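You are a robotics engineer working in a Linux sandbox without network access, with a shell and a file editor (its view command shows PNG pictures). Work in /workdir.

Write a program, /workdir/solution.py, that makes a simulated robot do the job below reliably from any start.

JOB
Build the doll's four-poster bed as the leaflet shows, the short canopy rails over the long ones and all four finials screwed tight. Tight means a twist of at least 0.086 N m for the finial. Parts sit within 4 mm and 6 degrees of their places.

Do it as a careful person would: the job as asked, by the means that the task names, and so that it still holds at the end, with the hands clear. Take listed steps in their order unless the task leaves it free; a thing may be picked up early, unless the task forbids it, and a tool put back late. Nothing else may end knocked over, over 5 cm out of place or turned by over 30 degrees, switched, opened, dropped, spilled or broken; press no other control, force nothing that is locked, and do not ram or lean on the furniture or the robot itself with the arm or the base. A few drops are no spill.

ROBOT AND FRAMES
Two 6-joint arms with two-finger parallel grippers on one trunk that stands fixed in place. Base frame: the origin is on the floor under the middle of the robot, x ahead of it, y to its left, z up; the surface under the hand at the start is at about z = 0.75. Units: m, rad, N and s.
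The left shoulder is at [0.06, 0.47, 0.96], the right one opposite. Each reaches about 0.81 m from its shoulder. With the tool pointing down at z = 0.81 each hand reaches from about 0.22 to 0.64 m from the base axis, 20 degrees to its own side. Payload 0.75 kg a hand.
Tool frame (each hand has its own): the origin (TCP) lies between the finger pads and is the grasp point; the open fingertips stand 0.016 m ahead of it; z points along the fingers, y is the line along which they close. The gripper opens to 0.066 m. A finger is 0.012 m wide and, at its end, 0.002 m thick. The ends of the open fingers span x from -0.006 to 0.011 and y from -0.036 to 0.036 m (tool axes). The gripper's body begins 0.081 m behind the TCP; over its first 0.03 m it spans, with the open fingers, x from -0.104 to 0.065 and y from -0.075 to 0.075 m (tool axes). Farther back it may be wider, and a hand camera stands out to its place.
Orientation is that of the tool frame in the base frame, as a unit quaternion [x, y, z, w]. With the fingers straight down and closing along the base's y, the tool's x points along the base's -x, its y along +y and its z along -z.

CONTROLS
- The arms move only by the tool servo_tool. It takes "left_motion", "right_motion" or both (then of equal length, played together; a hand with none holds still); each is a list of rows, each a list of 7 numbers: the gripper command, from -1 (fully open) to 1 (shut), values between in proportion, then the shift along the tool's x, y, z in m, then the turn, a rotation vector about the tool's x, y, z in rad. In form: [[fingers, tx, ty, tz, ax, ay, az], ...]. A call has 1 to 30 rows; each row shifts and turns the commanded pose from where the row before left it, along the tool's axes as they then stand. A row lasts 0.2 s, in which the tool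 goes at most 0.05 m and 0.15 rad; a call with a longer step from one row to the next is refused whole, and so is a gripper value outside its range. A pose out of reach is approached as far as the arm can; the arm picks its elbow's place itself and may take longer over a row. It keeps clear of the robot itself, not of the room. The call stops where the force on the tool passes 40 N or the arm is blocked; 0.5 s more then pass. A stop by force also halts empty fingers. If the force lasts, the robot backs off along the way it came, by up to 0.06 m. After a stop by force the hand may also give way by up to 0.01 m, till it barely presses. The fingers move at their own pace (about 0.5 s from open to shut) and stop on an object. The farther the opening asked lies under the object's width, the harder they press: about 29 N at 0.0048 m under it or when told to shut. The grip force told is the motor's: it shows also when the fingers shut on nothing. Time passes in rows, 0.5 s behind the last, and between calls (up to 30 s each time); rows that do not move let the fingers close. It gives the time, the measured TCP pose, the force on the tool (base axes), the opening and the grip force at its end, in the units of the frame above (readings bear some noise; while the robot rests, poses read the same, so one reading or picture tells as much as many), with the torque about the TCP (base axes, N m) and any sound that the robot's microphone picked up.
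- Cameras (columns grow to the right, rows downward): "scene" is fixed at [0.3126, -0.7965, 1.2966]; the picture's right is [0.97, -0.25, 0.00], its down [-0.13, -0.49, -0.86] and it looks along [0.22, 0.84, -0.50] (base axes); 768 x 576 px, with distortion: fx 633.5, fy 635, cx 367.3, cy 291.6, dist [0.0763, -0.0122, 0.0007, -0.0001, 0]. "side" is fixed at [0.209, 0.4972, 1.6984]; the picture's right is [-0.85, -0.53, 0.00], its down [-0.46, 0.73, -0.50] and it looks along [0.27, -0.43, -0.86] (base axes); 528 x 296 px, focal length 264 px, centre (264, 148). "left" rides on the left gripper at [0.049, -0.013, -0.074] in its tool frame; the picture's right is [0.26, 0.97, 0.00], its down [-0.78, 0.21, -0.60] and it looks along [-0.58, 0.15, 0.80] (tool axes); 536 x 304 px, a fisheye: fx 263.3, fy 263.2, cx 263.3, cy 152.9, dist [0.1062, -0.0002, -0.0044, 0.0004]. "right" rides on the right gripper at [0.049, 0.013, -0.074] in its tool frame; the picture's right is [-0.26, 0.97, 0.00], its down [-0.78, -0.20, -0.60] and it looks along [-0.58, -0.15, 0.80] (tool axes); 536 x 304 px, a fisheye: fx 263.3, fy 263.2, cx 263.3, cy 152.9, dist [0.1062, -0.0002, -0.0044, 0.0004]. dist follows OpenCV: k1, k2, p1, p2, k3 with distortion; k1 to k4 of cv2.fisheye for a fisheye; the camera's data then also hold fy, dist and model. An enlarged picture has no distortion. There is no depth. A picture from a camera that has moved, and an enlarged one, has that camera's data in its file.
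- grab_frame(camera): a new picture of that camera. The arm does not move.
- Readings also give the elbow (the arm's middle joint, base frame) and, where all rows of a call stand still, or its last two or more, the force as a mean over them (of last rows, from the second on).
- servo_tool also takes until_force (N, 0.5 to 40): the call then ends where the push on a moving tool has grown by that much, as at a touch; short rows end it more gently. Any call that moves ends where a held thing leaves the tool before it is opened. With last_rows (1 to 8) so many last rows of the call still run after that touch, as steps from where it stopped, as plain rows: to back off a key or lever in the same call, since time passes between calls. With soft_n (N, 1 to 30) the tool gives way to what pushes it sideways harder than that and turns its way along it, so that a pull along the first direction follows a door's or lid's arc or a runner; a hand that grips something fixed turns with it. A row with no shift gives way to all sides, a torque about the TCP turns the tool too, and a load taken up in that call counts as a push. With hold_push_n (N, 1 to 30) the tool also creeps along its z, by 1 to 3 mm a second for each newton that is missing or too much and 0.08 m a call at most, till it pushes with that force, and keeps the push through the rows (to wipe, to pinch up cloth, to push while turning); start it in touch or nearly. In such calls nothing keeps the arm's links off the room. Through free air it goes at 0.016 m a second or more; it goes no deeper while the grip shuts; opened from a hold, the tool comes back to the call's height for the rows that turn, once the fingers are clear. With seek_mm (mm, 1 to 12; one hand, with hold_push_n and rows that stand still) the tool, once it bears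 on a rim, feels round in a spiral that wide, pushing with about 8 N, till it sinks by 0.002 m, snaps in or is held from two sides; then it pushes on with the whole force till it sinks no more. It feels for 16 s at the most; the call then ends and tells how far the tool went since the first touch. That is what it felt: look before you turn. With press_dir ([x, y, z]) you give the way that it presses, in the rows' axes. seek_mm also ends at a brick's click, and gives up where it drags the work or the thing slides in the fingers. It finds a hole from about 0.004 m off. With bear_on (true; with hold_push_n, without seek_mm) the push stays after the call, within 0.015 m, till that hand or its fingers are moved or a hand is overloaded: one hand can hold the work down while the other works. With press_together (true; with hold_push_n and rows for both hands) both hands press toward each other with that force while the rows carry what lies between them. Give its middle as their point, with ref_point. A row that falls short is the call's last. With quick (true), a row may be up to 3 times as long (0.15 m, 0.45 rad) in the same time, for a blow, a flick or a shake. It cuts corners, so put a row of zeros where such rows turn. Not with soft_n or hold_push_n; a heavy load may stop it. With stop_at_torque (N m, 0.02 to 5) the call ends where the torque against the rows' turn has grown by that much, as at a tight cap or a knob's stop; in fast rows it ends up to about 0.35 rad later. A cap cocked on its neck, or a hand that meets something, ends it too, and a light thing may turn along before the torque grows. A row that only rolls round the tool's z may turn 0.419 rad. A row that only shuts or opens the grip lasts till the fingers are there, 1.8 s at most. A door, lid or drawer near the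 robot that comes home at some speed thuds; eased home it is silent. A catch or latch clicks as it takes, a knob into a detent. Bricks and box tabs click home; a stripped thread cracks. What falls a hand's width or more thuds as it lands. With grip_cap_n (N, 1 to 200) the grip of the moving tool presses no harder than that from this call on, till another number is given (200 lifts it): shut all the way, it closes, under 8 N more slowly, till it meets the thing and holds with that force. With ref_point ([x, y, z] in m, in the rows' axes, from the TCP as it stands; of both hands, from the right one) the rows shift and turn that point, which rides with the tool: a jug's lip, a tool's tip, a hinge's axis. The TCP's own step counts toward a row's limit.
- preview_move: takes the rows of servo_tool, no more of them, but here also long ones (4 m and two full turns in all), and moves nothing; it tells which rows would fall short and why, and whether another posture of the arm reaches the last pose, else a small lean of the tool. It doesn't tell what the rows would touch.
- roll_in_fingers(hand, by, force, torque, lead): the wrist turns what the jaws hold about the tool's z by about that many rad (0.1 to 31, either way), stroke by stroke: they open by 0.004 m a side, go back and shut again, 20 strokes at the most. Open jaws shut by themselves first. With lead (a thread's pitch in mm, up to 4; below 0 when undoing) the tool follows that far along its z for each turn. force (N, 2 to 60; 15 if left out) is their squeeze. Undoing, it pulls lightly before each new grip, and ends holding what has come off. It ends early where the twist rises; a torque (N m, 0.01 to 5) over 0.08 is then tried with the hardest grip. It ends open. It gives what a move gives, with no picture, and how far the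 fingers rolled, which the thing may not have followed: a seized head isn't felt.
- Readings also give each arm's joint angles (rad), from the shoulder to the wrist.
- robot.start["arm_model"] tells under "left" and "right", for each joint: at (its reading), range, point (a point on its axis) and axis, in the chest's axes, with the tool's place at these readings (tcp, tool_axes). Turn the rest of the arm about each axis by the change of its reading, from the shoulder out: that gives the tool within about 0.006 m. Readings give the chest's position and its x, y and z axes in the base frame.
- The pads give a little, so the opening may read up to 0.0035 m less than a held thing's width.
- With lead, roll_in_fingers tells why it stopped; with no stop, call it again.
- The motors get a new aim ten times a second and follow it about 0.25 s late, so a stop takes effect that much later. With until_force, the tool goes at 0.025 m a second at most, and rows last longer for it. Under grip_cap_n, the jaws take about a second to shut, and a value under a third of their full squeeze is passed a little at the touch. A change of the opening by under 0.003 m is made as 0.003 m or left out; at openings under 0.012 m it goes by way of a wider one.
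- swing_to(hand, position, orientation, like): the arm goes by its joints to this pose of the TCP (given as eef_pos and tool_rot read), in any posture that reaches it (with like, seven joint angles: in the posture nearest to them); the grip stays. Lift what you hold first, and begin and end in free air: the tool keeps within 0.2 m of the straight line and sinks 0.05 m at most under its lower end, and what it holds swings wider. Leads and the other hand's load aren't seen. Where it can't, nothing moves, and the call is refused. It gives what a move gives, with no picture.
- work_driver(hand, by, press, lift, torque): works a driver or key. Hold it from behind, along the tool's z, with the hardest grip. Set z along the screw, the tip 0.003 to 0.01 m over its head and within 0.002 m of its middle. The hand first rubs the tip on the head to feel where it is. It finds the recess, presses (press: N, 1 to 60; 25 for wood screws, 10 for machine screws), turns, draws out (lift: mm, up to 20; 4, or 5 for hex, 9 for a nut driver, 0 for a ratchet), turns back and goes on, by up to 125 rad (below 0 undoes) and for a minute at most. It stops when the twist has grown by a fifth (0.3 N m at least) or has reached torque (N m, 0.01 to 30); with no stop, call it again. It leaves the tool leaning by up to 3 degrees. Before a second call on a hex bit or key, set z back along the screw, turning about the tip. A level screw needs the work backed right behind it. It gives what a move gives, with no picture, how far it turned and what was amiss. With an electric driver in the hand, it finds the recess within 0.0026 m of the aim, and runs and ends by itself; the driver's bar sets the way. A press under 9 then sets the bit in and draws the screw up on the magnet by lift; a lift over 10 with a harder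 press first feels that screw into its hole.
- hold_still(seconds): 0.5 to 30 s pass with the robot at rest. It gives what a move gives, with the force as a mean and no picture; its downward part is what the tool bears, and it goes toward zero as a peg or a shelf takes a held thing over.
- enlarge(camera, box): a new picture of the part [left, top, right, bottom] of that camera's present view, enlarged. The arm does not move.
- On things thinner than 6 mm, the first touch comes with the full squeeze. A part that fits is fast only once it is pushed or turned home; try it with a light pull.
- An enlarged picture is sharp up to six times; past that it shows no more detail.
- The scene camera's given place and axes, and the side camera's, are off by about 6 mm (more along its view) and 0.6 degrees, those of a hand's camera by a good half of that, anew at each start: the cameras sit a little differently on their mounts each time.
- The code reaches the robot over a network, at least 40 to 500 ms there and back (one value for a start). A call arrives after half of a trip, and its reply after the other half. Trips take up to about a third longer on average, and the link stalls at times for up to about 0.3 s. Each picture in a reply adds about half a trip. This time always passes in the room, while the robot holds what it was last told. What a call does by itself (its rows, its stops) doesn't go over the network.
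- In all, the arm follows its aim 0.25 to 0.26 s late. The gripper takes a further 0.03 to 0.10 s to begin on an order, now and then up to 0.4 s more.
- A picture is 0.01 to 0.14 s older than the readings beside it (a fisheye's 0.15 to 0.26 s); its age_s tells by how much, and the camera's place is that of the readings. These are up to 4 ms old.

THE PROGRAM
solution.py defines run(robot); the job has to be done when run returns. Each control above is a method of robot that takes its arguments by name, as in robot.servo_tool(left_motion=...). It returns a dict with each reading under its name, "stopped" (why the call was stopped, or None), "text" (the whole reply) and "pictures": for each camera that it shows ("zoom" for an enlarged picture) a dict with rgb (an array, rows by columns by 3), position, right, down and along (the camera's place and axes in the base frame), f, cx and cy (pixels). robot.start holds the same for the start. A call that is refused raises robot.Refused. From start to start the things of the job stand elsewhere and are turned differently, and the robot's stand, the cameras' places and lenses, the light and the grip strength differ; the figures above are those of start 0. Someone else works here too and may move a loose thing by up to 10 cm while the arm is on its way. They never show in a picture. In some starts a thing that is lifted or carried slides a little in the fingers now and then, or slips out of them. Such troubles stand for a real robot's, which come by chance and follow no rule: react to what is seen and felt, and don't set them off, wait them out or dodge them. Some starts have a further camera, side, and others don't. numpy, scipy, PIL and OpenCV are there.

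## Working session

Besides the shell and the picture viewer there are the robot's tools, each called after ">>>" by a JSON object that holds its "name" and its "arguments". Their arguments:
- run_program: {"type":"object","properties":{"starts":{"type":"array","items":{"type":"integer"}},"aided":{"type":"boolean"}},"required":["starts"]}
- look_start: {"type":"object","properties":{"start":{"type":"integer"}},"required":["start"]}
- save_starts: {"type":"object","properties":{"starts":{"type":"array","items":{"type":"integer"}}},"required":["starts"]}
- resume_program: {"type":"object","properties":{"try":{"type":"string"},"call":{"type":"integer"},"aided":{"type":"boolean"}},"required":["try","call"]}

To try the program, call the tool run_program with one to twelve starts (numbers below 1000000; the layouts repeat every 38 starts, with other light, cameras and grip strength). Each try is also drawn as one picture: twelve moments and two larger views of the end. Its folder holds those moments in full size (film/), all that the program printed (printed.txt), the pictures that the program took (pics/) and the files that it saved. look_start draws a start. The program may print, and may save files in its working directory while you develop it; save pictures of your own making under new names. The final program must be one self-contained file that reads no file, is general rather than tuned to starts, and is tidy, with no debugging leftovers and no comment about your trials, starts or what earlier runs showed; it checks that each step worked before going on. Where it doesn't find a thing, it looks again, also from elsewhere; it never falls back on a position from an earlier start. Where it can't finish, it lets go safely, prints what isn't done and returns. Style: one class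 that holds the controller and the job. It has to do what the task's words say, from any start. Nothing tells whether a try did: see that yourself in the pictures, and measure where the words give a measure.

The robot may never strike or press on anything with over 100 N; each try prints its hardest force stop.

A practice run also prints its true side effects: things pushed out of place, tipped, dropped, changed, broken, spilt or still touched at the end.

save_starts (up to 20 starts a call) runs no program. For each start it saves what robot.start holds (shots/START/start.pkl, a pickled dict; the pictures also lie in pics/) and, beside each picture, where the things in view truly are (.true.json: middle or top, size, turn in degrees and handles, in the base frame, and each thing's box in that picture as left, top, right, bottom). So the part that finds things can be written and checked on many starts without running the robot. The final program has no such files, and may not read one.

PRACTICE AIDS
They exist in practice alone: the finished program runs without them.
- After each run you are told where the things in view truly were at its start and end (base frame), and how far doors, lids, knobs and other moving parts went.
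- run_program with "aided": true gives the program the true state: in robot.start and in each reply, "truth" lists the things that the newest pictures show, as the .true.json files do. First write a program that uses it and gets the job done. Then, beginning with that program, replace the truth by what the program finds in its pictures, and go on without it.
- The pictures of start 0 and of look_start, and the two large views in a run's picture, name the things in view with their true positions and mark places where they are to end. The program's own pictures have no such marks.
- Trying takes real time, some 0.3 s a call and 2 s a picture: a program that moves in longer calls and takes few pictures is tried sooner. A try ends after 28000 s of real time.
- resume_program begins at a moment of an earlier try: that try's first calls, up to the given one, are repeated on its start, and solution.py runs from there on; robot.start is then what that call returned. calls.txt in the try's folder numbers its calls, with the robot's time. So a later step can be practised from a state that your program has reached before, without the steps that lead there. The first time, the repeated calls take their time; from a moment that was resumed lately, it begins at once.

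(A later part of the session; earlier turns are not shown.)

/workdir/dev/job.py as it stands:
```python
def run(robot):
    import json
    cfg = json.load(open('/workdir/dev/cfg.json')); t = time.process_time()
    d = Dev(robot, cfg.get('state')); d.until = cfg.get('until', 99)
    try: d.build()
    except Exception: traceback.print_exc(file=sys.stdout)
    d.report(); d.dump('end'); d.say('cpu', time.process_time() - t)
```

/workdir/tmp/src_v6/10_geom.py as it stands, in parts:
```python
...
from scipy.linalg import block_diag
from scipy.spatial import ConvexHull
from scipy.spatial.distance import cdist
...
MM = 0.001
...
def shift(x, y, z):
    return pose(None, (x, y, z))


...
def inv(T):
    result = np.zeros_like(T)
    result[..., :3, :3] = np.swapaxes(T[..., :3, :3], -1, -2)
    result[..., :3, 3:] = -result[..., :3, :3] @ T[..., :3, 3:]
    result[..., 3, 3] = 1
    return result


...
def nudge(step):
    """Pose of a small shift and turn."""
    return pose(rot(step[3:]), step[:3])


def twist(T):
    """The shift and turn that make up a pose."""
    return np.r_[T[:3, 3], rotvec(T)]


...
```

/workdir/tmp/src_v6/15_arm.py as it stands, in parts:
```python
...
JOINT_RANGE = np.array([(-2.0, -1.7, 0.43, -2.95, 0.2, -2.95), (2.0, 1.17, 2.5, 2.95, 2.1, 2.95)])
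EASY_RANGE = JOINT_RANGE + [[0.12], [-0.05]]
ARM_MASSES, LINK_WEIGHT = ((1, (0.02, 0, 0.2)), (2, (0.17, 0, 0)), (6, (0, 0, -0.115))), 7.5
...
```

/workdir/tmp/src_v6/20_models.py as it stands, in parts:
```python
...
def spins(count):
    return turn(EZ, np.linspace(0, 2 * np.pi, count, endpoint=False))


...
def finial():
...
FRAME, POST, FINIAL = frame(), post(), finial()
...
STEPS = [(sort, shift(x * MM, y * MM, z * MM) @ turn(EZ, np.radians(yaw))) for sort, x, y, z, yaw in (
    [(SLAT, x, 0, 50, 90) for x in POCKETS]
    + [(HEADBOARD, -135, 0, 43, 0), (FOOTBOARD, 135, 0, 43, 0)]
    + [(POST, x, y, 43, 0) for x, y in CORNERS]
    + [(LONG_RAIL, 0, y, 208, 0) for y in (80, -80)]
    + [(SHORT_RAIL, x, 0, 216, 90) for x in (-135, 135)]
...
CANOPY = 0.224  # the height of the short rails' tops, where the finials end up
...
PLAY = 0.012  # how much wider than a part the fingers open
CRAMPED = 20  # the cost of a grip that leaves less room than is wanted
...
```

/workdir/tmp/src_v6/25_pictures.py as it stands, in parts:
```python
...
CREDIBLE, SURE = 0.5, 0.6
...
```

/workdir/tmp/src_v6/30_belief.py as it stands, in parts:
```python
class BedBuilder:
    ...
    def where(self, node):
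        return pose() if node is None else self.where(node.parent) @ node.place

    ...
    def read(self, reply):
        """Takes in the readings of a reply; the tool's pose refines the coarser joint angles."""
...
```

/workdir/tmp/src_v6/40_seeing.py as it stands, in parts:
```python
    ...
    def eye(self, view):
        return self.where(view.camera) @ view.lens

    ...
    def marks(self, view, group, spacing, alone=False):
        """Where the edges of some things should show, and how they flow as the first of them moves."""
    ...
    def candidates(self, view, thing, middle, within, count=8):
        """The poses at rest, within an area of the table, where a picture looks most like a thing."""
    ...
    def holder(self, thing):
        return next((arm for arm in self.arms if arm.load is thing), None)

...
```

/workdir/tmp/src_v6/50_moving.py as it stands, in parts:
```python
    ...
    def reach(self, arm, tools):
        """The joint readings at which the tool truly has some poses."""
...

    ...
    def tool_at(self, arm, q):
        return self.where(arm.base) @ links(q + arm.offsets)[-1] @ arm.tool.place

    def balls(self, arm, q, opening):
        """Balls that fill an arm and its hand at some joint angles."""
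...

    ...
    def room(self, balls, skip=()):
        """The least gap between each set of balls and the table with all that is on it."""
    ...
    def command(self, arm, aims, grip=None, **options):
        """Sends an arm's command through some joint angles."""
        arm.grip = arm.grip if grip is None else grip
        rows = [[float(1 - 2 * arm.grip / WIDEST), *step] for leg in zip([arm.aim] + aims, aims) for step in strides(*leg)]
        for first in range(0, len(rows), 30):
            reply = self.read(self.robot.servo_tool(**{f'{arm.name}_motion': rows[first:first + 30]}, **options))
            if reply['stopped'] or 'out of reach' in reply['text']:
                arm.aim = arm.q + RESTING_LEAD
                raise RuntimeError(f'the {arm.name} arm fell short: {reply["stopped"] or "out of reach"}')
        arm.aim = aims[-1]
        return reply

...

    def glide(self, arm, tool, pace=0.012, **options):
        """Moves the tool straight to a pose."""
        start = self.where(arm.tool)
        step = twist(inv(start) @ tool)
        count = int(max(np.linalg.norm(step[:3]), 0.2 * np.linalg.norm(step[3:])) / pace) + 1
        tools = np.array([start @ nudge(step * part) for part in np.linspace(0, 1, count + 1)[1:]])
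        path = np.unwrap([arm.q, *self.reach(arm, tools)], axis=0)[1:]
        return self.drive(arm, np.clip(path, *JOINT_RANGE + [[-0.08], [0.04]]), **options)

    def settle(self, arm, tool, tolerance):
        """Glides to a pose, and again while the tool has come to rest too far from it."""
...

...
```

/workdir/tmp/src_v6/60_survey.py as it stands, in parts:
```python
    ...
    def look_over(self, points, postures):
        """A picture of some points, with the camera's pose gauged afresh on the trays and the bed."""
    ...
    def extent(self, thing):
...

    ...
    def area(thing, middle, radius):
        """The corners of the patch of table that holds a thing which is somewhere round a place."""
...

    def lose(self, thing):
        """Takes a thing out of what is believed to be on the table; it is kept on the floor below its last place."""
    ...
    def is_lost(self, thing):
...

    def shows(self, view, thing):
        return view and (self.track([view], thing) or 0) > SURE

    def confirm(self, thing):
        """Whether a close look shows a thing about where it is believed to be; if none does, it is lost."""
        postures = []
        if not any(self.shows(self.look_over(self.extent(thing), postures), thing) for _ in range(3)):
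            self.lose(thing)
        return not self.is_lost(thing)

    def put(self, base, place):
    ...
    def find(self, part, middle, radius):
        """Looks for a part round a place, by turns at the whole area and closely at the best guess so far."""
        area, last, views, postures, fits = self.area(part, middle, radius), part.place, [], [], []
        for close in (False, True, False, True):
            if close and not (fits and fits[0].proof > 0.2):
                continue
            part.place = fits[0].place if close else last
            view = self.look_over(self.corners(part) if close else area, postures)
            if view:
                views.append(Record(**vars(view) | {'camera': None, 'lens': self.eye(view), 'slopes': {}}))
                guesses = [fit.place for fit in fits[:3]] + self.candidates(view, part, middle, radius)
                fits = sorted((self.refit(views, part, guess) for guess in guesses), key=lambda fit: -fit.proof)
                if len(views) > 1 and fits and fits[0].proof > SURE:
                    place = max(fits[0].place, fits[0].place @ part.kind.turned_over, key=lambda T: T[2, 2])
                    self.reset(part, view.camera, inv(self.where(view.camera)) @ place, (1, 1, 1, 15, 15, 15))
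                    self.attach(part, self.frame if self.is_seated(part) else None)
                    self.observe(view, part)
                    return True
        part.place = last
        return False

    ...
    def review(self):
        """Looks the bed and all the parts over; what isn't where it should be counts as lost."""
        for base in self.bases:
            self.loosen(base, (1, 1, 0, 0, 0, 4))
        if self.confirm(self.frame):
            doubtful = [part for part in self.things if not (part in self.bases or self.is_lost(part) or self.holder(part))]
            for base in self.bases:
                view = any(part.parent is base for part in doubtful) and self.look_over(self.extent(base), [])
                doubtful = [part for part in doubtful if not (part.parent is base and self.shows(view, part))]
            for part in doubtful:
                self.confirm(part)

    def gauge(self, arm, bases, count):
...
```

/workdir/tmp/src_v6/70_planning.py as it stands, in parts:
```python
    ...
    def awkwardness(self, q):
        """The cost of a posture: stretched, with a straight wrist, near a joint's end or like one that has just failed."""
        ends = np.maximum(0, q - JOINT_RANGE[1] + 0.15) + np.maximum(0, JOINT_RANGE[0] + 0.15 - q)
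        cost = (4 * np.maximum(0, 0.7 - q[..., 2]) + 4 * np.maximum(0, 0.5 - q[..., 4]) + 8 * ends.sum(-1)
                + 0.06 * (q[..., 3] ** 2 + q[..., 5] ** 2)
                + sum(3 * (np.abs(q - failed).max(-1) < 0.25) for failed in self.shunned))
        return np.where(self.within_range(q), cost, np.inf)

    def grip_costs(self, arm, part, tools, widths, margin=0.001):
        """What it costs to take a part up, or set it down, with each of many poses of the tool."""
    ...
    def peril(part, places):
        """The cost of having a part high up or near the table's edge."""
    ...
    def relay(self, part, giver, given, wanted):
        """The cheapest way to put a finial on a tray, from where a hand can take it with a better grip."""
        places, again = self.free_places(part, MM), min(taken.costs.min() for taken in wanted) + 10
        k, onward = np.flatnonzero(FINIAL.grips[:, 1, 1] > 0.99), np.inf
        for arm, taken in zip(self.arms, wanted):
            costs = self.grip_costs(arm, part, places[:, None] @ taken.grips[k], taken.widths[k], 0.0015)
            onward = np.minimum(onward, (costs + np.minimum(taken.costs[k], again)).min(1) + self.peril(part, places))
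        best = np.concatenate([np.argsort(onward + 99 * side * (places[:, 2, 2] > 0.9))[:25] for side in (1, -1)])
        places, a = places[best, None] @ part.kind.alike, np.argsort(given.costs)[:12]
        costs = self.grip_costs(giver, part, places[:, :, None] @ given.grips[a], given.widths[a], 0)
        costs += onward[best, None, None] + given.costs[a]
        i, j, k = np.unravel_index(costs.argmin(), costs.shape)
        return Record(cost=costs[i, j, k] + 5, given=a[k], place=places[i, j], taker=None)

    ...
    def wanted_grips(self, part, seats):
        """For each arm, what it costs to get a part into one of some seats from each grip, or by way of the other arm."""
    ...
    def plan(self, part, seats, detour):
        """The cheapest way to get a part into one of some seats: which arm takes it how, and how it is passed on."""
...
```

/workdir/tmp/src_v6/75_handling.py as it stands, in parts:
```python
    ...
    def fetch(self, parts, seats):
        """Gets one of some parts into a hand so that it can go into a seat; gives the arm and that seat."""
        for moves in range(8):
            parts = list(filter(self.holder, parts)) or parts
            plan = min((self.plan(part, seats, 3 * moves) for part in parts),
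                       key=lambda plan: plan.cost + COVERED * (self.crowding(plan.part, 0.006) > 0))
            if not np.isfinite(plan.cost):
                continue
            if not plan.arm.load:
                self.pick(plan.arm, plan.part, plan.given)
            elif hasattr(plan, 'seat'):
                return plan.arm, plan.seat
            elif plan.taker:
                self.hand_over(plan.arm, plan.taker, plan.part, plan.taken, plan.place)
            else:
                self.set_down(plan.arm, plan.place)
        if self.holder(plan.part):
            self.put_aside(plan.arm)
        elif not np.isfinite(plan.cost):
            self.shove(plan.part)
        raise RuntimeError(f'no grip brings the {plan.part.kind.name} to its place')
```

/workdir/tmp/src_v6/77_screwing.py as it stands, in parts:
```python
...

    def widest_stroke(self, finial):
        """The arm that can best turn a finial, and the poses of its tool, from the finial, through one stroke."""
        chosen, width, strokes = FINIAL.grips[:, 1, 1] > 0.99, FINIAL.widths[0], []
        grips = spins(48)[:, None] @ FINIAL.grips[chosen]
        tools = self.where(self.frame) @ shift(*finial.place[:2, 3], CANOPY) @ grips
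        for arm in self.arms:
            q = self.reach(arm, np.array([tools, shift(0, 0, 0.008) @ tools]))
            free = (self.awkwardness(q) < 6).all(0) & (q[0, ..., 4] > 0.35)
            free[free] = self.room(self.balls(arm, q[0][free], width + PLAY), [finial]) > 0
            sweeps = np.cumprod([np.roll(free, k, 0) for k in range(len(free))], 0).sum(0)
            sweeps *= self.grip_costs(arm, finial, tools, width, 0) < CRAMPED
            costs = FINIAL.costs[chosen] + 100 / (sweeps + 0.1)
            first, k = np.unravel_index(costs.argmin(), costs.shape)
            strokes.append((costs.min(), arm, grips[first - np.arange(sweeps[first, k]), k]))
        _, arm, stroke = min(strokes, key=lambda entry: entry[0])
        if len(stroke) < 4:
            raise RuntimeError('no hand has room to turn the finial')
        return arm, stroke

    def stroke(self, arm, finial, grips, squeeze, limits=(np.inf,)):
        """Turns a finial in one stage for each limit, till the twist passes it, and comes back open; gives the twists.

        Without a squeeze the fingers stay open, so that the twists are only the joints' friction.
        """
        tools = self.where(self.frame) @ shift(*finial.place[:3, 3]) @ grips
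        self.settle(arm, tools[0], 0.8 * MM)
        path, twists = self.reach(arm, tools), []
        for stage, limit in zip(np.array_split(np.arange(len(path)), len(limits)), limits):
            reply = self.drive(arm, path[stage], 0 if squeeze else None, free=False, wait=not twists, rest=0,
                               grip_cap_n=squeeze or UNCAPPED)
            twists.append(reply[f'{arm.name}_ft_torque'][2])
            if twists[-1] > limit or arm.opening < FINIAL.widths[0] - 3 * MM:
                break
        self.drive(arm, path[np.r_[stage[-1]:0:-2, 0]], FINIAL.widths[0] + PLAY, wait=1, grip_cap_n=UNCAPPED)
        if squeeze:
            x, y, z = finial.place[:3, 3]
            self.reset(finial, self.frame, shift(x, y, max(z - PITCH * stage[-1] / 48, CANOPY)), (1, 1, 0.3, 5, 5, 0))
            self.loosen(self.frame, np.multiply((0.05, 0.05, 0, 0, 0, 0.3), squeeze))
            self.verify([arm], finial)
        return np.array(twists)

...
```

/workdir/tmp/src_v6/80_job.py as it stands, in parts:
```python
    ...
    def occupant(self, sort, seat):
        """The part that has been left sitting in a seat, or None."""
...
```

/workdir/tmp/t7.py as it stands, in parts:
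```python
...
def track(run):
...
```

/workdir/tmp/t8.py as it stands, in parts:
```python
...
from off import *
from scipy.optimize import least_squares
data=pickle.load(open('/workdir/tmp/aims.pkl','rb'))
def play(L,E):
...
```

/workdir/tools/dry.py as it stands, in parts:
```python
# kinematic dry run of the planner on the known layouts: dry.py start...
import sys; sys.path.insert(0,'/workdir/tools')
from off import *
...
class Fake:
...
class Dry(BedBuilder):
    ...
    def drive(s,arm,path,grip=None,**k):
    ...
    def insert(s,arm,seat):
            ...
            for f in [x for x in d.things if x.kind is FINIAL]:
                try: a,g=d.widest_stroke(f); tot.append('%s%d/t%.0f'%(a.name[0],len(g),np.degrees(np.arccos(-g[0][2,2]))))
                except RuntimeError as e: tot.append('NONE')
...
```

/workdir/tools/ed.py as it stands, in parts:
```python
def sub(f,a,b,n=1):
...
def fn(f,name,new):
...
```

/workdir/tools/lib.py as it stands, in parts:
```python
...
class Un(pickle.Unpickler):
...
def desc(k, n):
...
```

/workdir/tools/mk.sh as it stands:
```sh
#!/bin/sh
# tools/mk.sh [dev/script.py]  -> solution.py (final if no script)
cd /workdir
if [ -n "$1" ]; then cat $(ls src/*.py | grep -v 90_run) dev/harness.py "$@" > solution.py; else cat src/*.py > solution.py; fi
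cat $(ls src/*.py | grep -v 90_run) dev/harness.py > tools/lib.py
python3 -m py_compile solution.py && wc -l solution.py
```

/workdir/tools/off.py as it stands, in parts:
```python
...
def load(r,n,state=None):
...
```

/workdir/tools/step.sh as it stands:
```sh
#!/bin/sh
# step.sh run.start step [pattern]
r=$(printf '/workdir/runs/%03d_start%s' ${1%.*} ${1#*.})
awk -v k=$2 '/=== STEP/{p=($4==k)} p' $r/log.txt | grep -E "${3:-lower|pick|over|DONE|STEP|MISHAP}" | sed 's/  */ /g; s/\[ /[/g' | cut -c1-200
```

```bash
cd /workdir && cat > tmp/t6.py <<'E'
import glob,re,collections
tot=0; out=[]
for d in sorted(glob.glob('/workdir/runs/0*')):
    run,s=d.split('/')[-1].split('_start')
    if int(run) not in (29,30,31): continue
    for blk in open(d+'/log.txt').read().split('=== STEP ')[1:]:
        if blk[:2] not in ('re','ch'): continue
        seq=collections.defaultdict(list)
        for m in re.finditer(r'(?:trk|LOST) ([a-z ]+\d+) q(\S+) (?:[lr](\d+):(\d+))?',blk): seq[m[1]].append((float(m[2]),int(m[4] or 0),m[3]))
        for k,v in seq.items():
            tot+=1
            if min(q for q,*_ in v)<=.6 and 'LOSE '+k not in blk: out.append('%s.%s %s @%s '%(run[1:],s,k,v[0][2])+' '.join('%.2f/%d'%x[:2] for x in v))
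            elif 'LOSE '+k in blk: out.append('%s.%s %s @%s LOSE '%(run[1:],s,k,v[0][2])+' '.join('%.2f/%d'%x[:2] for x in v))
print(tot); print('\n'.join(out))
E
python3 tmp/t6.py
```

```text
1524
29.52 frame 8 @710 LOSE 0.12/507 0.12/569 0.19/318
29.52 short rail 18 @744 LOSE 0.15/160 0.11/336 0.12/343 0.12/238
29.52 short rail 19 @744 LOSE 0.15/152 0.13/392 0.12/356 0.16/331
29.52 post 23 @744 LOSE 0.08/70 0.04/209 0.07/196 0.10/233
29.52 post 25 @744 0.29/118 0.80/255
29.52 finial 29 @744 LOSE 0.10/31 0.10/76 0.18/72 0.11/74
29.52 headboard 20 @1017 0.57/121 0.73/189
29.52 post 24 @1017 0.49/72 0.80/135
29.52 slat 15 @1250 0.53/54 0.83/257
29.52 post 24 @1250 0.20/135 0.81/151
29.52 headboard 20 @1400 0.35/150 0.92/246
29.52 post 25 @1400 0.58/12 0.71/242
29.52 post 23 @1406 0.44/183 0.90/196
29.52 post 23 @1447 0.57/180 0.85/118
29.52 post 23 @1467 0.49/181 0.83/193
29.52 post 24 @1483 0.29/79 0.76/237
29.54 footboard 21 @1271 0.51/88 0.98/226
29.54 finial 27 @1271 0.54/43 0.95/74
29.55 finial 28 @792 LOSE 0.03/66 0.06/60 0.00/60
29.55 post 24 @877 0.58/111 0.69/179
29.55 post 24 @895 0.59/100 0.76/223
29.55 post 24 @915 0.51/109 0.78/210
29.56 finial 27 @1183 0.50/26 0.91/72
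29.57 finial 26 @906 0.31/34
29.57 frame 8 @908 LOSE 0.02/452 0.04/276 0.03/492
29.57 finial 26 @981 0.30/37
29.57 finial 26 @1049 0.29/35
29.57 finial 26 @1116 0.30/36
29.57 finial 26 @1183 0.44/35
29.57 finial 26 @1251 0.51/42
30.76 short rail 19 @235 0.53/132 0.95/355
30.76 short rail 19 @464 0.47/127 0.98/410
30.76 short rail 19 @530 0.55/138 0.82/407
30.76 short rail 19 @613 0.50/106 0.98/336
30.76 short rail 18 @689 0.60/163 0.84/398
30.76 short rail 19 @841 0.51/144 0.99/393
30.77 long rail 13 @167 0.54/254 0.85/316
30.77 slat 16 @169 0.23/139 0.66/353
30.77 short rail 19 @169 0.59/108 0.91/392
30.77 short rail 19 @313 0.36/136 0.96/361
30.77 finial 29 @325 0.44/63 0.88/52
30.77 short rail 19 @352 0.28/137 0.95/344
30.77 headboard 20 @358 LOSE 0.10/319 0.11/324 0.08/294
30.77 short rail 19 @494 0.38/137 0.95/380
30.77 footboard 21 @646 0.60/138 0.85/276
30.77 post 24 @1005 0.54/137 0.78/205
30.78 short rail 19 @258 0.28/147 0.97/386
30.78 short rail 19 @507 0.43/136 0.97/363
30.78 slat 16 @638 0.58/119 0.92/289
30.78 post 22 @638 0.59/58 0.85/194
30.79 slat 15 @144 0.57/163 0.99/367
30.79 short rail 18 @144 0.60/126
30.79 short rail 18 @254 0.60/115 0.95/364
30.79 short rail 19 @254 0.26/100 0.91/382
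30.79 slat 15 @558 0.59/149 0.87/310
30.79 long rail 12 @560 0.58/277 0.77/330
30.79 footboard 21 @604 0.04/326 0.83/229
30.79 short rail 19 @781 0.46/142 0.99/326
30.79 short rail 19 @875 0.36/118 0.97/395
30.79 short rail 19 @905 0.32/114 0.97/354
30.80 short rail 19 @147 0.37/127 0.97/397
30.80 finial 28 @157 0.56/72 0.71/72
30.80 short rail 19 @359 0.39/133 0.97/394
30.80 post 22 @593 LOSE 0.02/93 0.48/93 0.54/107
30.80 headboard 20 @1005 0.55/139 0.81/295
30.81 short rail 19 @355 0.43/109 0.97/353
30.81 short rail 19 @427 0.47/133 0.96/340
30.81 short rail 18 @469 0.57/133 0.81/328
30.81 short rail 19 @469 0.29/124 0.96/331
30.81 short rail 19 @625 0.54/126 0.94/364
30.81 long rail 12 @645 0.58/322 0.83/379
30.81 short rail 19 @647 0.40/147 0.98/390
30.81 finial 29 @661 0.54/68 0.90/70
31.82 footboard 21 @146 0.50/105 0.87/230
31.82 post 23 @840 0.41/84 0.82/232
31.82 post 24 @840 0.53/69 0.88/220
31.82 finial 28 @850 LOSE 0.00/75 0.00/74 0.00/73
31.85 slat 15 @1015 0.56/67 1.00/27
31.85 finial 26 @1015 0.55/30 0.88/74
31.85 slat 15 @1148 0.57/96 0.80/243
31.85 post 23 @1148 0.27/100 0.87/176
31.86 short rail 19 @344 0.49/146 0.82/323
31.86 short rail 19 @445 0.33/105 0.82/311
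31.86 slat 14 @479 0.09/87 0.11/325 0.07/319 0.74/112
31.86 slat 14 @1420 0.07/85 0.84/112
31.86 post 23 @1420 0.47/102 0.82/224
31.86 slat 14 @1574 0.23/72 0.79/59
31.86 footboard 21 @1574 0.60/101 0.86/257
31.86 finial 27 @1574 0.40/24 0.93/74
31.87 finial 29 @663 0.60/73
```

```bash
cd /workdir && for d in runs/0*; do [ -f $d/log.txt ] && grep -H -A4 -E "MISHAP.*(left the tool|slipped)" $d/log.txt | grep -E "MISHAP|LOSE" | grep -v "tighten" | sed 's/runs\///; s/\/log.txt//; s/RuntimeError//; s/the commanded pose is now the measured one//; s/  */ /g' | cut -c1-230; done
```

```text
022_start16:#103 MISHAP ('the left arm fell short: stopped in row 8 (left hand): the held thing left the tool; ') install/install/insert/travel/follow/drive/drive/command
022_start17:#216 MISHAP ('the left arm fell short: stopped in row 4 (left hand): the held thing left the tool; ') install/install/fetch/hand_over/hand_over/travel/follow/drive/drive/command
022_start17:#616 MISHAP ('the right arm fell short: stopped in row 8 (right hand): the held thing left the tool; ') install/install/fetch/pick/pick/glide/drive/drive/command
022_start3:#651 MISHAP ('the right arm fell short: stopped in row 6 (right hand): the held thing left the tool; ') install/install/insert/travel/follow/drive/drive/command
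```

```bash
cd /workdir && cat tools/ed.py && cat > tmp/e.py <<'E'
import sys; sys.path.insert(0,'/workdir/tools')
from ed import *
sub('10','from scipy.spatial import ConvexHull','from scipy.optimize import least_squares\nfrom scipy.spatial import ConvexHull')
sub('15','EASY_RANGE = JOINT_RANGE + [[0.12], [-0.05]]','EASY_RANGE, FULL_RANGE = JOINT_RANGE + [[0.12], [-0.05]], JOINT_RANGE + [[-0.08], [0.04]]')
sub('50','''    def glide(self, arm, tool, pace=0.012, **options):''','''    def closest(self, arm, q, tool):
        """Joint angles, on from some others, that give the tool a pose, or come as close to it as their range allows."""
        exact = np.unwrap([q, self.reach(arm, tool)], axis=0)[1]
        if (np.clip(exact, *FULL_RANGE) == exact).all():
            return exact
        return least_squares(lambda trial: twist(inv(tool) @ self.tool_at(arm, trial)) * np.repeat((1000, 150), 3),
                             np.clip(q, *JOINT_RANGE), bounds=FULL_RANGE).x

    def glide(self, arm, tool, pace=0.012, **options):''')
sub('50','''        start = self.where(arm.tool)
        step = twist''','''        start, path = self.where(arm.tool), [arm.q]
        step = twist''')
sub('50','''        tools = np.array([start @ nudge(step * part) for part in np.linspace(0, 1, count + 1)[1:]])
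        path = np.unwrap([arm.q, *self.reach(arm, tools)], axis=0)[1:]
        return self.drive(arm, np.clip(path, *JOINT_RANGE + [[-0.08], [0.04]]), **options)
''','''        for part in np.linspace(0, 1, count + 1)[1:]:
            path.append(self.closest(arm, path[-1], start @ nudge(step * part)))
        return self.drive(arm, path[1:], **options)
''')
sub('70','''        cost = (4 * np.maximum(0, 0.7 - q[..., 2]) + 4 * np.maximum(0, 0.5 - q[..., 4]) + 8 * ends.sum(-1)''',
'''        cost = (8 * np.maximum(0, 0.75 - q[..., 2]) + 8 * np.maximum(0, 0.5 - q[..., 4]) + 16 * ends.sum(-1)''')
sub('70','sum(3 * (np.abs(q - failed)','sum(4 * (np.abs(q - failed)')
fn('77','widest_stroke','''    def widest_stroke(self, finial):
        """The arm that can best turn a finial, and the poses of its tool, from the finial, through one stroke."""
        chosen, width, strokes = FINIAL.grips[:, 1, 1] > 0.99, FINIAL.widths[0], []
        grips, counts = spins(48)[:, None] @ FINIAL.grips[chosen], np.arange(48)
        tools = self.where(self.frame) @ shift(*finial.place[:2, 3], CANOPY) @ grips
        for arm in self.arms:
            q = self.reach(arm, np.array([tools, shift(0, 0, 0.008) @ tools]))
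            strain = (self.awkwardness(q) + 30 * np.maximum(0, 0.6 - q[..., 2])).max(0)
            free = np.isfinite(strain) & (q[0, ..., 4] > 0.35)
            free[free] = self.room(self.balls(arm, q[0][free], width + PLAY), [finial]) > 0
            costs = np.maximum.accumulate([np.roll(np.where(free, strain, np.inf), k, 0) for k in counts])
            costs += FINIAL.costs[chosen] + 100 / (counts[:, None, None] + 1)
            costs[:4] = costs[:, self.grip_costs(arm, finial, tools, width, 0) >= CRAMPED] = np.inf
            count, first, k = np.unravel_index(costs.argmin(), costs.shape)
            strokes.append((costs.min(), arm, grips[first - counts[:count + 1], k]))
        cost, arm, stroke = min(strokes, key=lambda entry: entry[0])
        if np.isinf(cost):
            raise RuntimeError('no hand has room to turn the finial')
        return arm, stroke
''')
sub('77','''        self.settle(arm, tools[0], 0.8 * MM)
        path, twists = self.reach(arm, tools), []
''','''        path, twists = self.reach(arm, tools), []
        if (np.clip(path, *FULL_RANGE) != path).any():
            raise RuntimeError('the finial has moved out of reach')
        self.settle(arm, tools[0], 1.2 * MM)
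''')
sub('60','''    def shows(self, view, thing):
        return view and (self.track([view], thing) or 0) > SURE

    def confirm(self, thing):
        """Whether a close look shows a thing about where it is believed to be; if none does, it is lost."""
        postures = []
        if not any(self.shows(self.look_over(self.extent(thing), postures), thing) for _ in range(3)):
            self.lose(thing)
        return not self.is_lost(thing)
''','''    def backing(self, view, thing):
        """How much a picture speaks for a thing being about where it is believed to be; below zero if against it."""
        quality = view and self.track([view], thing)
        return 0 if quality is None else (quality - SURE) * len(self.marks(view, [thing], 5).pixel)

    def confirm(self, thing, backing=0):
        """Whether close looks, taken together, show a thing about where it is believed to be; if not, it is lost."""
        postures = []
        for _ in range(3):
            backing = 0.7 * backing + self.backing(self.look_over(self.extent(thing), postures), thing)
            if backing > 0:
                return True
        self.lose(thing)
        return False
''')
sub('60','''            doubtful = [part for part in self.things if not (part in self.bases or self.is_lost(part) or self.holder(part))]
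            for base in self.bases:
                view = any(part.parent is base for part in doubtful) and self.look_over(self.extent(base), [])
                doubtful = [part for part in doubtful if not (part.parent is base and self.shows(view, part))]
            for part in doubtful:
                self.confirm(part)
''','''            parts = [part for part in self.things if not (part in self.bases or self.is_lost(part))]
            for base in self.bases + [None]:
                group = [part for part in parts if part.parent is base]
                view = self.look_over(self.extent(base), []) if base and group else None
                for part, backing in [(part, self.backing(view, part)) for part in group]:
                    if backing <= 0:
                        self.confirm(part, backing)
''')
sub('60','''        area, last, views, postures, fits = self.area(part, middle, radius), part.place, [], [], []
''','''        area, last, views, postures, fits = self.area(part, middle, radius), part.place, [], [], []
        seats = [self.where(self.frame) @ seat for sort, seat in STEPS if sort is part.kind and not self.occupant(sort, seat)]
''')
sub('60','''guesses = [fit.place for fit in fits[:3]] + self.candidates(view, part, middle, radius)''','''guesses = [fit.place for fit in fits[:3]] + self.candidates(view, part, middle, radius) + seats''')
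E
python3 tmp/e.py && tools/mk.sh dev/job.py && grep -n "shows(" src/*.py; (python3 tools/dry.py 0 1 2 3 4 5 6 7 8 9 > tmp/d1.txt &  python3 tools/dry.py 10 11 12 13 14 15 16 17 18 19 > tmp/d2.txt; wait); cat tmp/d1.txt tmp/d2.txt
```

```text
def sub(f,a,b,n=1):
    p='/workdir/'+(f if '/' in f else __import__('glob').glob('/workdir/src/'+f+'*')[0][9:]); s=open(p).read()
    assert s.count(a)>=1 and (n==0 or s.count(a)==n),(f,s.count(a),a[:60]); open(p,'w').write(s.replace(a,b))
def fn(f,name,new):
    "replace a whole function or method"
    import re
    p='/workdir/'+(f if '/' in f else __import__('glob').glob('/workdir/src/'+f+'*')[0][9:]); L=open(p).read().split('\n')
    i=[k for k,l in enumerate(L) if re.match(r'\s*def '+name+r'\(',l)]; assert len(i)==1,(name,i); i=i[0]
    ind=len(L[i])-len(L[i].lstrip()); j=i+1
    while j<len(L) and (not L[j].strip() or len(L[j])-len(L[j].lstrip())>ind): j+=1
    while not L[j-1].strip(): j-=1
    if L[i-1].strip().startswith('@'): i-=1
    L[i:j]=new.strip('\n').split('\n') if new else []
    if not new: del L[i-(1 if ind else 2):i]
    open(p,'w').write('\n'.join(L))
2169 solution.py
0 [512.  51.] calls 173 rows 1965 overs 3 downs 1 cpu 45 r43/t0 l43/t0 l16/t45 r13/t45
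1 [523. -42.] calls 195 rows 2207 overs 5 downs 2 cpu 51 l13/t55 r17/t45 r43/t0 l23/t25
2 [519. -52.] calls 180 rows 1944 overs 5 downs 0 cpu 51 r43/t0 l23/t15 l12/t45 r15/t45
3 [514. -69.] calls 180 rows 1877 overs 5 downs 0 cpu 41 l11/t45 r43/t0 l21/t25 r17/t45
4 [528.  53.] calls 193 rows 2062 overs 4 downs 3 cpu 46 r21/t25 l17/t45 r12/t55 l43/t0
  5 14 finial pick r(0,0,20 t0 w21) down [ 54. -25.] up1 FAIL no grip brings the finial to its place fetch 7.4s
5 [516. 106.] calls 180 rows 1913 overs 4 downs 2 cpu 39 l20/t35 l43/t0 r18/t35 r8/t55
6 [512. -42.] calls 179 rows 1855 overs 5 downs 0 cpu 32 r43/t0 r18/t45 l42/t0 l12/t45
7 [502.  60.] calls 174 rows 1981 overs 3 downs 1 cpu 39 r13/t45 r43/t0 l18/t45 l43/t0
8 [525. 116.] calls 182 rows 2092 overs 3 downs 2 cpu 36 r18/t45 r9/t55 l43/t0 l19/t45
9 [476.   5.] calls 175 rows 2035 overs 3 downs 1 cpu 35 l16/t45 r43/t0 r19/t35 l43/t0
10 [534. -35.] calls 191 rows 1961 overs 5 downs 2 cpu 42 r43/t0 l14/t45 l43/t0 r12/t45
11 [522. -56.] calls 171 rows 1867 overs 4 downs 0 cpu 46 l21/t25 r43/t0 l12/t55 r18/t45
12 [501. -52.] calls 172 rows 1801 overs 4 downs 0 cpu 34 l43/t0 l13/t45 r18/t45 r43/t0
13 [531.  72.] calls 178 rows 1944 overs 4 downs 1 cpu 51 r9/t55 l18/t45 r19/t35 l43/t0
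14 [524.  95.] calls 187 rows 2199 overs 4 downs 2 cpu 44 r20/t45 r11/t55 l43/t0 l18/t45
15 [517. -43.] calls 196 rows 2160 overs 5 downs 2 cpu 41 r17/t45 r42/t0 l11/t45 l42/t0
16 [520. -91.] calls 178 rows 1892 overs 5 downs 0 cpu 28 l11/t55 r18/t45 r42/t0 l19/t35
17 [574.  -3.] calls 199 rows 2167 overs 6 downs 2 cpu 36 l22/t25 l12/t55 r12/t55 r22/t25
18 [520. -53.] calls 172 rows 1825 overs 4 downs 0 cpu 30 r43/t0 r15/t45 l23/t25 l14/t45
19 [514. -12.] calls 181 rows 1886 overs 4 downs 1 cpu 32 l14/t45 r15/t45 l43/t0 r42/t0
```

```bash
cd /workdir && cat > tmp/t6.py <<'E'
import sys; sys.path.insert(0,'/workdir/tmp')
from t5 import *
d=Dry.__new__(Dry); d.__dict__.update(Un(open('/workdir/tmp/off/st/dry5_14.pkl','rb')).load()); d.robot=Fake(None); d.out=[]
sort,seat=STEPS[14]
for part in d.finials:
  print(part.number,d.where(part)[:3,3]*1e3,d.where(part)[2,2])
  w=d.wanted_grips(part,seat@sort.alike)
  if part is d.finials[0]:
    for a in w: print(sorted({desc(sort,k).split(' ',1)[1]+'%.0f'%a.costs[k] for k in np.flatnonzero(np.isfinite(a.costs))}))
  for arm in d.arms:
    c=d.grip_costs(arm,part,d.where(part)@sort.approaches,sort.spans)
    print(arm.name,sorted({desc(sort,k).split(' ',1)[1] for k in np.flatnonzero(np.isfinite(c))}),c.min())
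  for i in range(3):
    p=d.plan(part,seat@sort.alike,0); print('  ',p.cost,p.arm.name,desc(sort,p.given),getattr(p,'place',np.eye(4))[:3,3]*1e3)
E
python3 tmp/t6.py | sed 's/np.float64//g'
```

```text
26 [ 539.5 -246.   758. ] 1.0
['t110 w21)38', 't110 w21)42', 't110 w21)64', 't110 w21)9', 't15 w21)1', 't25 w21)1', 't35 w21)1', 't35 w21)2', 't45 w21)1', 't45 w21)2', 't55 w21)2', 't65 w21)2', 't65 w21)3', 't78 w21)3', 't78 w21)4', 't90 w21)5', 't90 w21)6']
[]
left [] inf
right ['t0 w21)', 't15 w21)', 't25 w21)', 't35 w21)', 't45 w21)'] 1.7007469045547863
   inf left (0,0,14 t0 w21) [0. 0. 0.]
   inf left (0,0,14 t0 w21) [0. 0. 0.]
   inf left (0,0,14 t0 w21) [0. 0. 0.]
27 [ 333.9 -159.8  769.5] -0.08715574274765814
left [] inf
right ['t110 w21)', 't35 w21)', 't45 w21)', 't55 w21)', 't65 w21)', 't78 w21)', 't90 w21)', 't90 w26)'] 1.3226216506198292
   14.706628092147309 right (-8,0,15 t55 w21) [362.8 124.7 769.5]
   14.895701627900968 right (-8,0,15 t55 w21) [349.7  40.4 758. ]
   15.408735194742446 right (-9,0,14 t65 w21) [350.  113.  769.5]
28 [ 287.1 -318.9  750. ] 1.0
left [] inf
right ['t0 w21)', 't15 w21)', 't25 w21)', 't35 w21)', 't45 w21)', 't55 w21)'] 1.9434737347171867
   14.217456547475466 right (-1,2,19 t15 w21) [352.9  45.8 758. ]
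   14.303674566669287 right (-1,2,19 t15 w21) [353.6  65.4 758. ]
   15.976256052814573 right (-3,5,18 t35 w21) [365.4 129.  769.5]
29 [ 292.1 -262.4  761.5] -0.08715574274765814
left [] inf
right ['t110 w21)', 't90 w21)', 't90 w26)'] 1.358300457007165
   inf left (0,0,14 t0 w21) [0. 0. 0.]
   15.830041667441483 right (-10,0,9 t90 w21) [337.8 -43.7 769.5]
   inf left (0,0,14 t0 w21) [0. 0. 0.]
```

```bash
cd /workdir && cat > tmp/e.py <<'E'
import sys; sys.path.insert(0,'/workdir/tools')
from ed import *
sub('70','''            onward = np.minimum(onward, (costs + np.minimum(taken.costs[k], again)).min(1) + self.peril(part, places))
        best = np.concatenate([np.argsort(onward + 99 * side * (places[:, 2, 2] > 0.9))[:25] for side in (1, -1)])
''','''            onward = np.minimum(onward, (costs + np.minimum(taken.costs[k], again)).min(1) + self.peril(part, places))
            if arm is giver:
                thither = costs.min(1)
        best = np.concatenate([np.argsort(thither + onward + 99 * side * (places[:, 2, 2] > 0.9))[:25] for side in (1, -1)])
''')
sub('75','''            parts = list(filter(self.holder, parts)) or parts
            plan = min((self.plan(part, seats, 3 * moves) for part in parts),''','''            plan = min((self.plan(part, seats, 3 * moves) for part in list(filter(self.holder, parts)) or parts),''')
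E
python3 tmp/e.py && tools/mk.sh dev/job.py && python3 tmp/t6.py | grep "^  "; (python3 tools/dry.py 0 1 2 3 4 5 6 7 8 9 > tmp/d1.txt &  python3 tools/dry.py 10 11 12 13 14 15 16 17 18 19 > tmp/d2.txt; wait); cat tmp/d1.txt tmp/d2.txt | cut -c1-160 | sed 's/ [lr][0-9]*\/t[0-9]*//g; s/calls.*overs/overs/' | tr '\n' ';'
```

```text
2170 solution.py
   13.975682431000935 right (0,0,20 t0 w21) [350.4 -31.3 758. ]
   14.019173060108235 right (0,0,20 t0 w21) [332.  -29.5 758. ]
   13.798846837997361 right (0,0,20 t0 w21) [340.2 -28.8 758. ]
   14.706628092147309 right (-8,0,15 t55 w21) [362.8 124.7 769.5]
   14.895701627900968 right (-8,0,15 t55 w21) [349.7  40.4 758. ]
   14.742966146119517 right (-8,0,15 t55 w21) [355.8  45.7 758. ]
   14.388083393360073 right (-1,2,19 t15 w21) [348.7  43.4 758. ]
   14.045453230081261 right (-1,2,19 t15 w21) [355.  -27.3 758. ]
   14.22182580917832 right (-1,2,19 t15 w21) [343. -25. 758.]
   17.49554078512526 right (-10,0,9 t90 w21) [334.8  50.9 769.5]
   15.830041667441483 right (-10,0,9 t90 w21) [337.8 -43.7 769.5]
   16.36938436422955 right (-10,0,9 t90 w21) [ 350.2 -132.   769.5]
0 [512.  51.] overs 3 downs 1 cpu 39;1 [523. -42.] overs 5 downs 2 cpu 42;2 [519. -52.] overs 5 downs 0 cpu 39;3 [514. -69.] overs 5 downs 0 cpu 33;4 [528.  53.] overs 4 downs 3 cpu 43;5 [516. 106.] overs 4 downs 2 cpu 43;6 [512. -42.] overs 5 downs 0 cpu 32;7 [502.  60.] overs 3 downs 1 cpu 40;8 [525. 116.] overs 3 downs 2 cpu 39;9 [476.   5.] overs 3 downs 1 cpu 38;10 [534. -35.] overs 5 downs 2 cpu 38;11 [522. -56.] overs 4 downs 0 cpu 36;12 [501. -52.] overs 4 downs 0 cpu 30;13 [531.  72.] overs 4 downs 1 cpu 37;14 [524.  95.] overs 4 downs 2 cpu 44;15 [517. -43.] overs 5 downs 2 cpu 43;16 [520. -91.] overs 5 downs 0 cpu 29;17 [574.  -3.] overs 6 downs 2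 cpu 36;18 [520. -53.] overs 4 downs 0 cpu 30;19 [514. -12.] overs 4 downs 1 cpu 33;
```

```bash
cd /workdir && tools/step.sh 31.82 0 "lower|pick|over|DONE|STEP|MISHAP|slat 14" | cut -c1-150; tools/step.sh 31.82 10 | cut -c1-150; tools/step.sh 31.86 10| cut -c1-150; tools/step.sh 31.84 2 "lower|pick|over|DONE|STEP|MISHAP|LOST"| cut -c1-150
```

```text
#88 === STEP 0 task02 fit a slat cpu 29 21:48:23
#88 pick left 15 (-31,0,12 t10 w26)
#110 lower 1 [0.1 0.4 12. 0.4 0.4 11.6] -> [1.5 0.7 5.9 2. 0.7 6.1] sd [1. 1.1 1. ] aside [0.]
#117 lower 1 [-0.9 -0.9 8.6 -0.9 -0.9 8. ] -> [0.6 -0.7 0.5 0.1 -0.7 2.1] sd [1.2 1.5 1.3] aside [-0.4 -0.2 -0. -0.6 -0.2 -0. ]
#122 lower -3 [0.6 -0.7 0.5 0.1 -0.7 2.1] -> [0.7 0.4 0.5 0.2 0.4 2.3] sd [1.2 1.4 1.2] aside [0.]
#127 lower -6 [0.7 0.4 0.5 0.2 0.4 2.3] -> [0.5 0.6 -0.4 0.1 0.6 0.3] sd [1.1 1.2 1.1] aside [0.]
#134 MISHAP RuntimeError('the slat does not sit in its place') install/install
#156 === STEP 0 task04 fit a slat cpu 41 21:50:15
#156 pick left 15 (-32,0,12 t20 w26)
#177 lower 1 [-1. -1. 9.5 -0.7 -1. 8.9] -> [-0. -0.3 2.9 -0.1 -0.3 1.9] sd [0.9 1.2 1.3] aside [0.]
#182 lower -3 [-0. -0.3 2.9 -0.1 -0.3 1.9] -> [0.4 0.2 0.2 0.1 0.2 0.3] sd [0.8 1.2 1.2] aside [0.]
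#189 DONE [0.1 -0.2 0.2 15.3 -0.4 4.2]
#535 === STEP 10 task14 fit a long rail cpu 109 22:01:41
#535 pick right 12 (114,0,14 t40 w18)
#563 lower 19 [0.8 -0.1 31.5 0.2 0.3 31.6] -> [0.7 -0.8 18.6 0.3 -0.8 18.1] sd [1.5 2.3 6.6] aside [0.]
#568 lower -3 [0.7 -0.8 18.6 0.3 -0.8 18.1] -> [-0.3 -0.3 2.5 -1.8 0.2 0.3] sd [1.2 2.4 7.4] aside [0.]
#573 lower -6 [-0.3 -0.3 2.5 -1.8 0.2 0.3] -> [-0.3 -0.7 2.8 -0.9 -0.2 0.5] sd [2. 2.2 7.2] aside [0.]
#578 lower -10 [-0.3 -0.7 2.8 -0.9 -0.2 0.5] -> [-0.1 -0.8 4.8 -0.6 -0.2 0.8] sd [1.7 2.4 7.5] aside [0.]
#585 lower 19 [0.6 -1.9 29.6 0.2 -0.5 29.6] -> [-5.1 5.1 26.1 -5.7 2. 24.6] sd [2.1 3.1 6.8] aside [-0.2 0.2 -0. -0.1 0.2 -0. ]
#592 lower 19 [1.5 1.2 26.4 0.9 1.2 26.5] -> [-0.7 4.6 26.8 -0.6 2.1 24.6] sd [2.4 3.6 6.8] aside [0.7 -0.7 -0. 0.8 -0.4 -0. ]
#599 lower 19 [0.6 0.7 29.8 0.6 0.6 29.8] -> [1. -1.2 19.1 1.3 -1. 19.4] sd [1.6 2.6 6.5] aside [0.8 -1.5 -0. 0.9 -1. -0. ]
#604 lower -3 [1. -1.2 19.1 1.3 -1. 19.4] -> [0.9 0.6 2.7 -0.9 -0.9 0.5] sd [1.4 2.5 7.1] aside [0.]
#609 lower -6 [0.9 0.6 2.7 -0.9 -0.9 0.5] -> [1.1 0.7 1.7 -0.4 -0.9 0.6] sd [1.5 2.1 7.1] aside [0.]
#614 lower -10 [1.1 0.7 1.7 -0.4 -0.9 0.6] -> [-0.4 0.4 3.8 -0.7 -0.8 0.4] sd [1.4 2.4 8. ] aside [0.]
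#621 lower 19 [1.3 0.2 29.2 1. -0.3 29.1] -> [-2.3 0.3 26.8 -2.5 -0. 24.6] sd [1.7 2.8 6.8] aside [0.4 -0.9 -0. 0.4 -0.5 -0. ]
#642 lower 19 [0.3 -2.2 30.4 -0.4 -1. 31.2] -> [2.3 0.2 20.7 1.6 0.6 20.3] sd [1.6 3.1 6.4] aside [1. -0.9 -0. 1.1 -0.4 -0. ]
#647 lower -3 [2.3 0.2 20.7 1.6 0.6 20.3] -> [-0.5 0.9 1.2 -0.8 0.9 0.6] sd [1.3 1.9 7.4] aside [0.]
#657 lower -6 [-0.5 0.9 1.2 -0.8 0.9 0.6] -> [-0.4 1. 0.8 -0.7 0.9 0.5] sd [1.1 1.4 3. ] aside [0.]
#664 DONE [-1. 0.7 0.2 2.7 -1.2 -1.2]
#645 === STEP 10 task18 fit a long rail cpu 134 22:05:00
#645 pick left 13 (-115,0,13 t50 w18)
#674 lower 19 [-0.2 -0.8 28.7 -0.1 -1.2 28.7] -> [-1.5 -0.8 19.3 -0.1 0. 18.7] sd [2.4 2.8 7.5] aside [0.]
#679 lower -3 [-1.5 -0.8 19.3 -0.1 0. 18.7] -> [0.5 0.4 0.2 -0. -0.1 3.7] sd [2.3 2.5 7.9] aside [0.]
#684 lower -6 [0.5 0.4 0.2 -0. -0.1 3.7] -> [0.6 0.5 0.1 0. -0. 3.7] sd [2. 1.9 7.9] aside [0.]
#689 lower -10 [0.6 0.5 0.1 0. -0. 3.7] -> [0.7 0.8 -0.1 0.8 -0.3 3.8] sd [2.2 1.8 8.1] aside [0.]
#696 lower 19 [0.3 0.6 24.8 0.3 1.9 23.7] -> [-0.1 0.8 24.4 2. 3.9 29.1] sd [2.4 2.7 6.6] aside [0.5 0.2 -0. 0. -0. -0. ]
#703 lower 19 [-2.1 0. 25.6 -0. 0. 24.2] -> [-0.5 0.5 20.8 0.5 -0. 22.5] sd [2.1 2.5 6.5] aside [0.4 -0. -0. -0.5 -0.9 -0. ]
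#710 lower 19 [0.2 0.3 29.4 1.2 -0.1 30.2] -> [-0.6 -1.4 18.8 0.5 -1.5 20.1] sd [2.1 2.7 6.8] aside [0.5 -0.2 -0. -0.6 -0.8 -0. ]
#715 lower -3 [-0.6 -1.4 18.8 0.5 -1.5 20.1] -> [1.1 0.2 -0.1 0.8 0.2 3.3] sd [1.9 1.8 7.3] aside [0.]
#720 lower -6 [1.1 0.2 -0.1 0.8 0.2 3.3] -> [1.2 0.4 -0.1 0.7 0.3 2.9] sd [1.9 1.7 7.7] aside [0.]
#725 lower -10 [1.2 0.4 -0.1 0.7 0.3 2.9] -> [2.7 1.1 -0.3 0.5 -0.1 4. ] sd [2.1 2. 7.9] aside [0.]
#732 lower 19 [1.5 0.4 28.1 -0.7 0.4 27.7] -> [1.3 0.1 24.2 2.3 4.1 27.7] sd [2.5 2.7 6.5] aside [0.6 0.3 -0. -0.7 -0.2 -0. ]
#751 lower 19 [-1.1 -1. 30.6 -0.5 -2.7 29.5] -> [-0.1 0.5 12.7 0.2 -0.1 13.7] sd [2.4 2.5 1.8] aside [0.1 0.2 -0. -1.3 -1.1 -0. ]
#755 lower -3 [-0.1 0.5 12.7 0.2 -0.1 13.7] -> [0.5 0.5 0.4 0.6 0.2 1.9] sd [2.7 2.7 1.9] aside [0.]
#759 lower -6 [0.5 0.5 0.4 0.6 0.2 1.9] -> [1.7 0.8 0. 1.3 1.3 0.6] sd [2.9 2.9 2.1] aside [0.]
#765 DONE [0.8 0.5 -0.1 7.5 -1.2 0.6]
#149 === STEP 2 task04 fit a slat cpu 41 21:49:46
#149 pick left 15 (-30,0,12 t0 w26)
#172 LOST frame 8 q0.38 r169:644/0.21 r170:190/0.24 l171:216/0.89 l172:73/0.99 h9 [0. 0. 0. 0. 0. 0.] 0.38 0.53 0.23 0.37 0.37 0.52 0.28 0.37 0.37
#172 lower 1 [1.6 1.1 11.5 1.4 1.1 12. ] -> [0.2 0.7 1.3 1.1 0.7 3.6] sd [2.9 2.9 2. ] aside [0.]
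#177 LOST frame 8 q0.37 r174:642/0.22 r175:181/0.25 l176:213/0.91 l177:66/1.00 h9 [0. 0. 0. 0. 0. 0.] 0.37 0.46 0.28 0.38 0.39 0.45 0.27 0.39 0.39
#177 lower -3 [0.2 0.7 1.3 1.1 0.7 3.6] -> [0.5 0.8 1.4 1.2 0.8 2.4] sd [3.5 3.6 1.7] aside [0.]
#182 LOST frame 8 q0.38 r179:632/0.17 r180:180/0.21 l181:211/0.05 l182:63/0.68 h9 [0. 0. 0. 0. 0. 0.] 0.38 0.41 0.54 0.41 0.41 0.43 0.27 0.41 0.40
#182 LOST frame 8 q0.47 r179:632/0.17 r180:180/0.21 l181:211/0.05 l182:63/0.68 h9 [0. 0. 0. 0. 0. 0.] 0.47 0.42 0.27 0.41 0.40 0.41 0.53 0.41 0.40
#187 lower -6 [0.5 0.8 1.4 1.2 0.8 2.4] -> [0.9 0.6 1.2 1.6 0.6 2.2] sd [0.8 1.3 1.6] aside [0.]
#192 lower -10 [0.9 0.6 1.2 1.6 0.6 2.2] -> [1. 0.6 1. 1.5 0.6 1.8] sd [0.8 1.4 2.5] aside [0.]
#199 lower 1 [-0.3 -0.9 9.5 -0.5 -0.9 9.6] -> [0.5 -0.2 1.3 1. -0.2 2. ] sd [0.8 1.6 2.8] aside [-0.1 -0.2 -0. -0.3 -0.2 -0. ]
#204 lower -3 [0.5 -0.2 1.3 1. -0.2 2. ] -> [0.8 -0. 1.2 1.2 -0. 1.8] sd [0.8 1.6 2.7] aside [0.]
#209 lower -6 [0.8 -0. 1.2 1.2 -0. 1.8] -> [0.9 0.1 1. 1.1 0.1 1.4] sd [0.8 1.5 2.7] aside [0.]
#214 lower -10 [0.9 0.1 1. 1.1 0.1 1.4] -> [1.2 0.3 1.3 0.6 0.3 0.3] sd [0.8 1.2 2.1] aside [0.]
#221 lower 1 [0.5 0.4 11.2 0.7 0.4 12.2] -> [1.1 1.4 1.3 1.3 1.4 6.3] sd [0.9 2. 3.6] aside [-0.2 -0.1 -0. -0.6 -0.1 -0. ]
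#228 lower 1 [-0. 0.2 10.9 -0.8 0.2 11.1] -> [0.4 -0.4 1.9 -0.3 -0.5 2.4] sd [0.7 1.5 2.4] aside [-0.5 -0.5 -0. -0.9 -0.5 -0. ]
#233 lower -3 [0.4 -0.4 1.9 -0.3 -0.5 2.4] -> [0.7 0.5 0.8 0.5 0.5 0.2] sd [0.8 1.4 2.2] aside [0.]
#240 DONE [-0.2 -0.3 0.9 -6.5 -7.2 -2.6]
```

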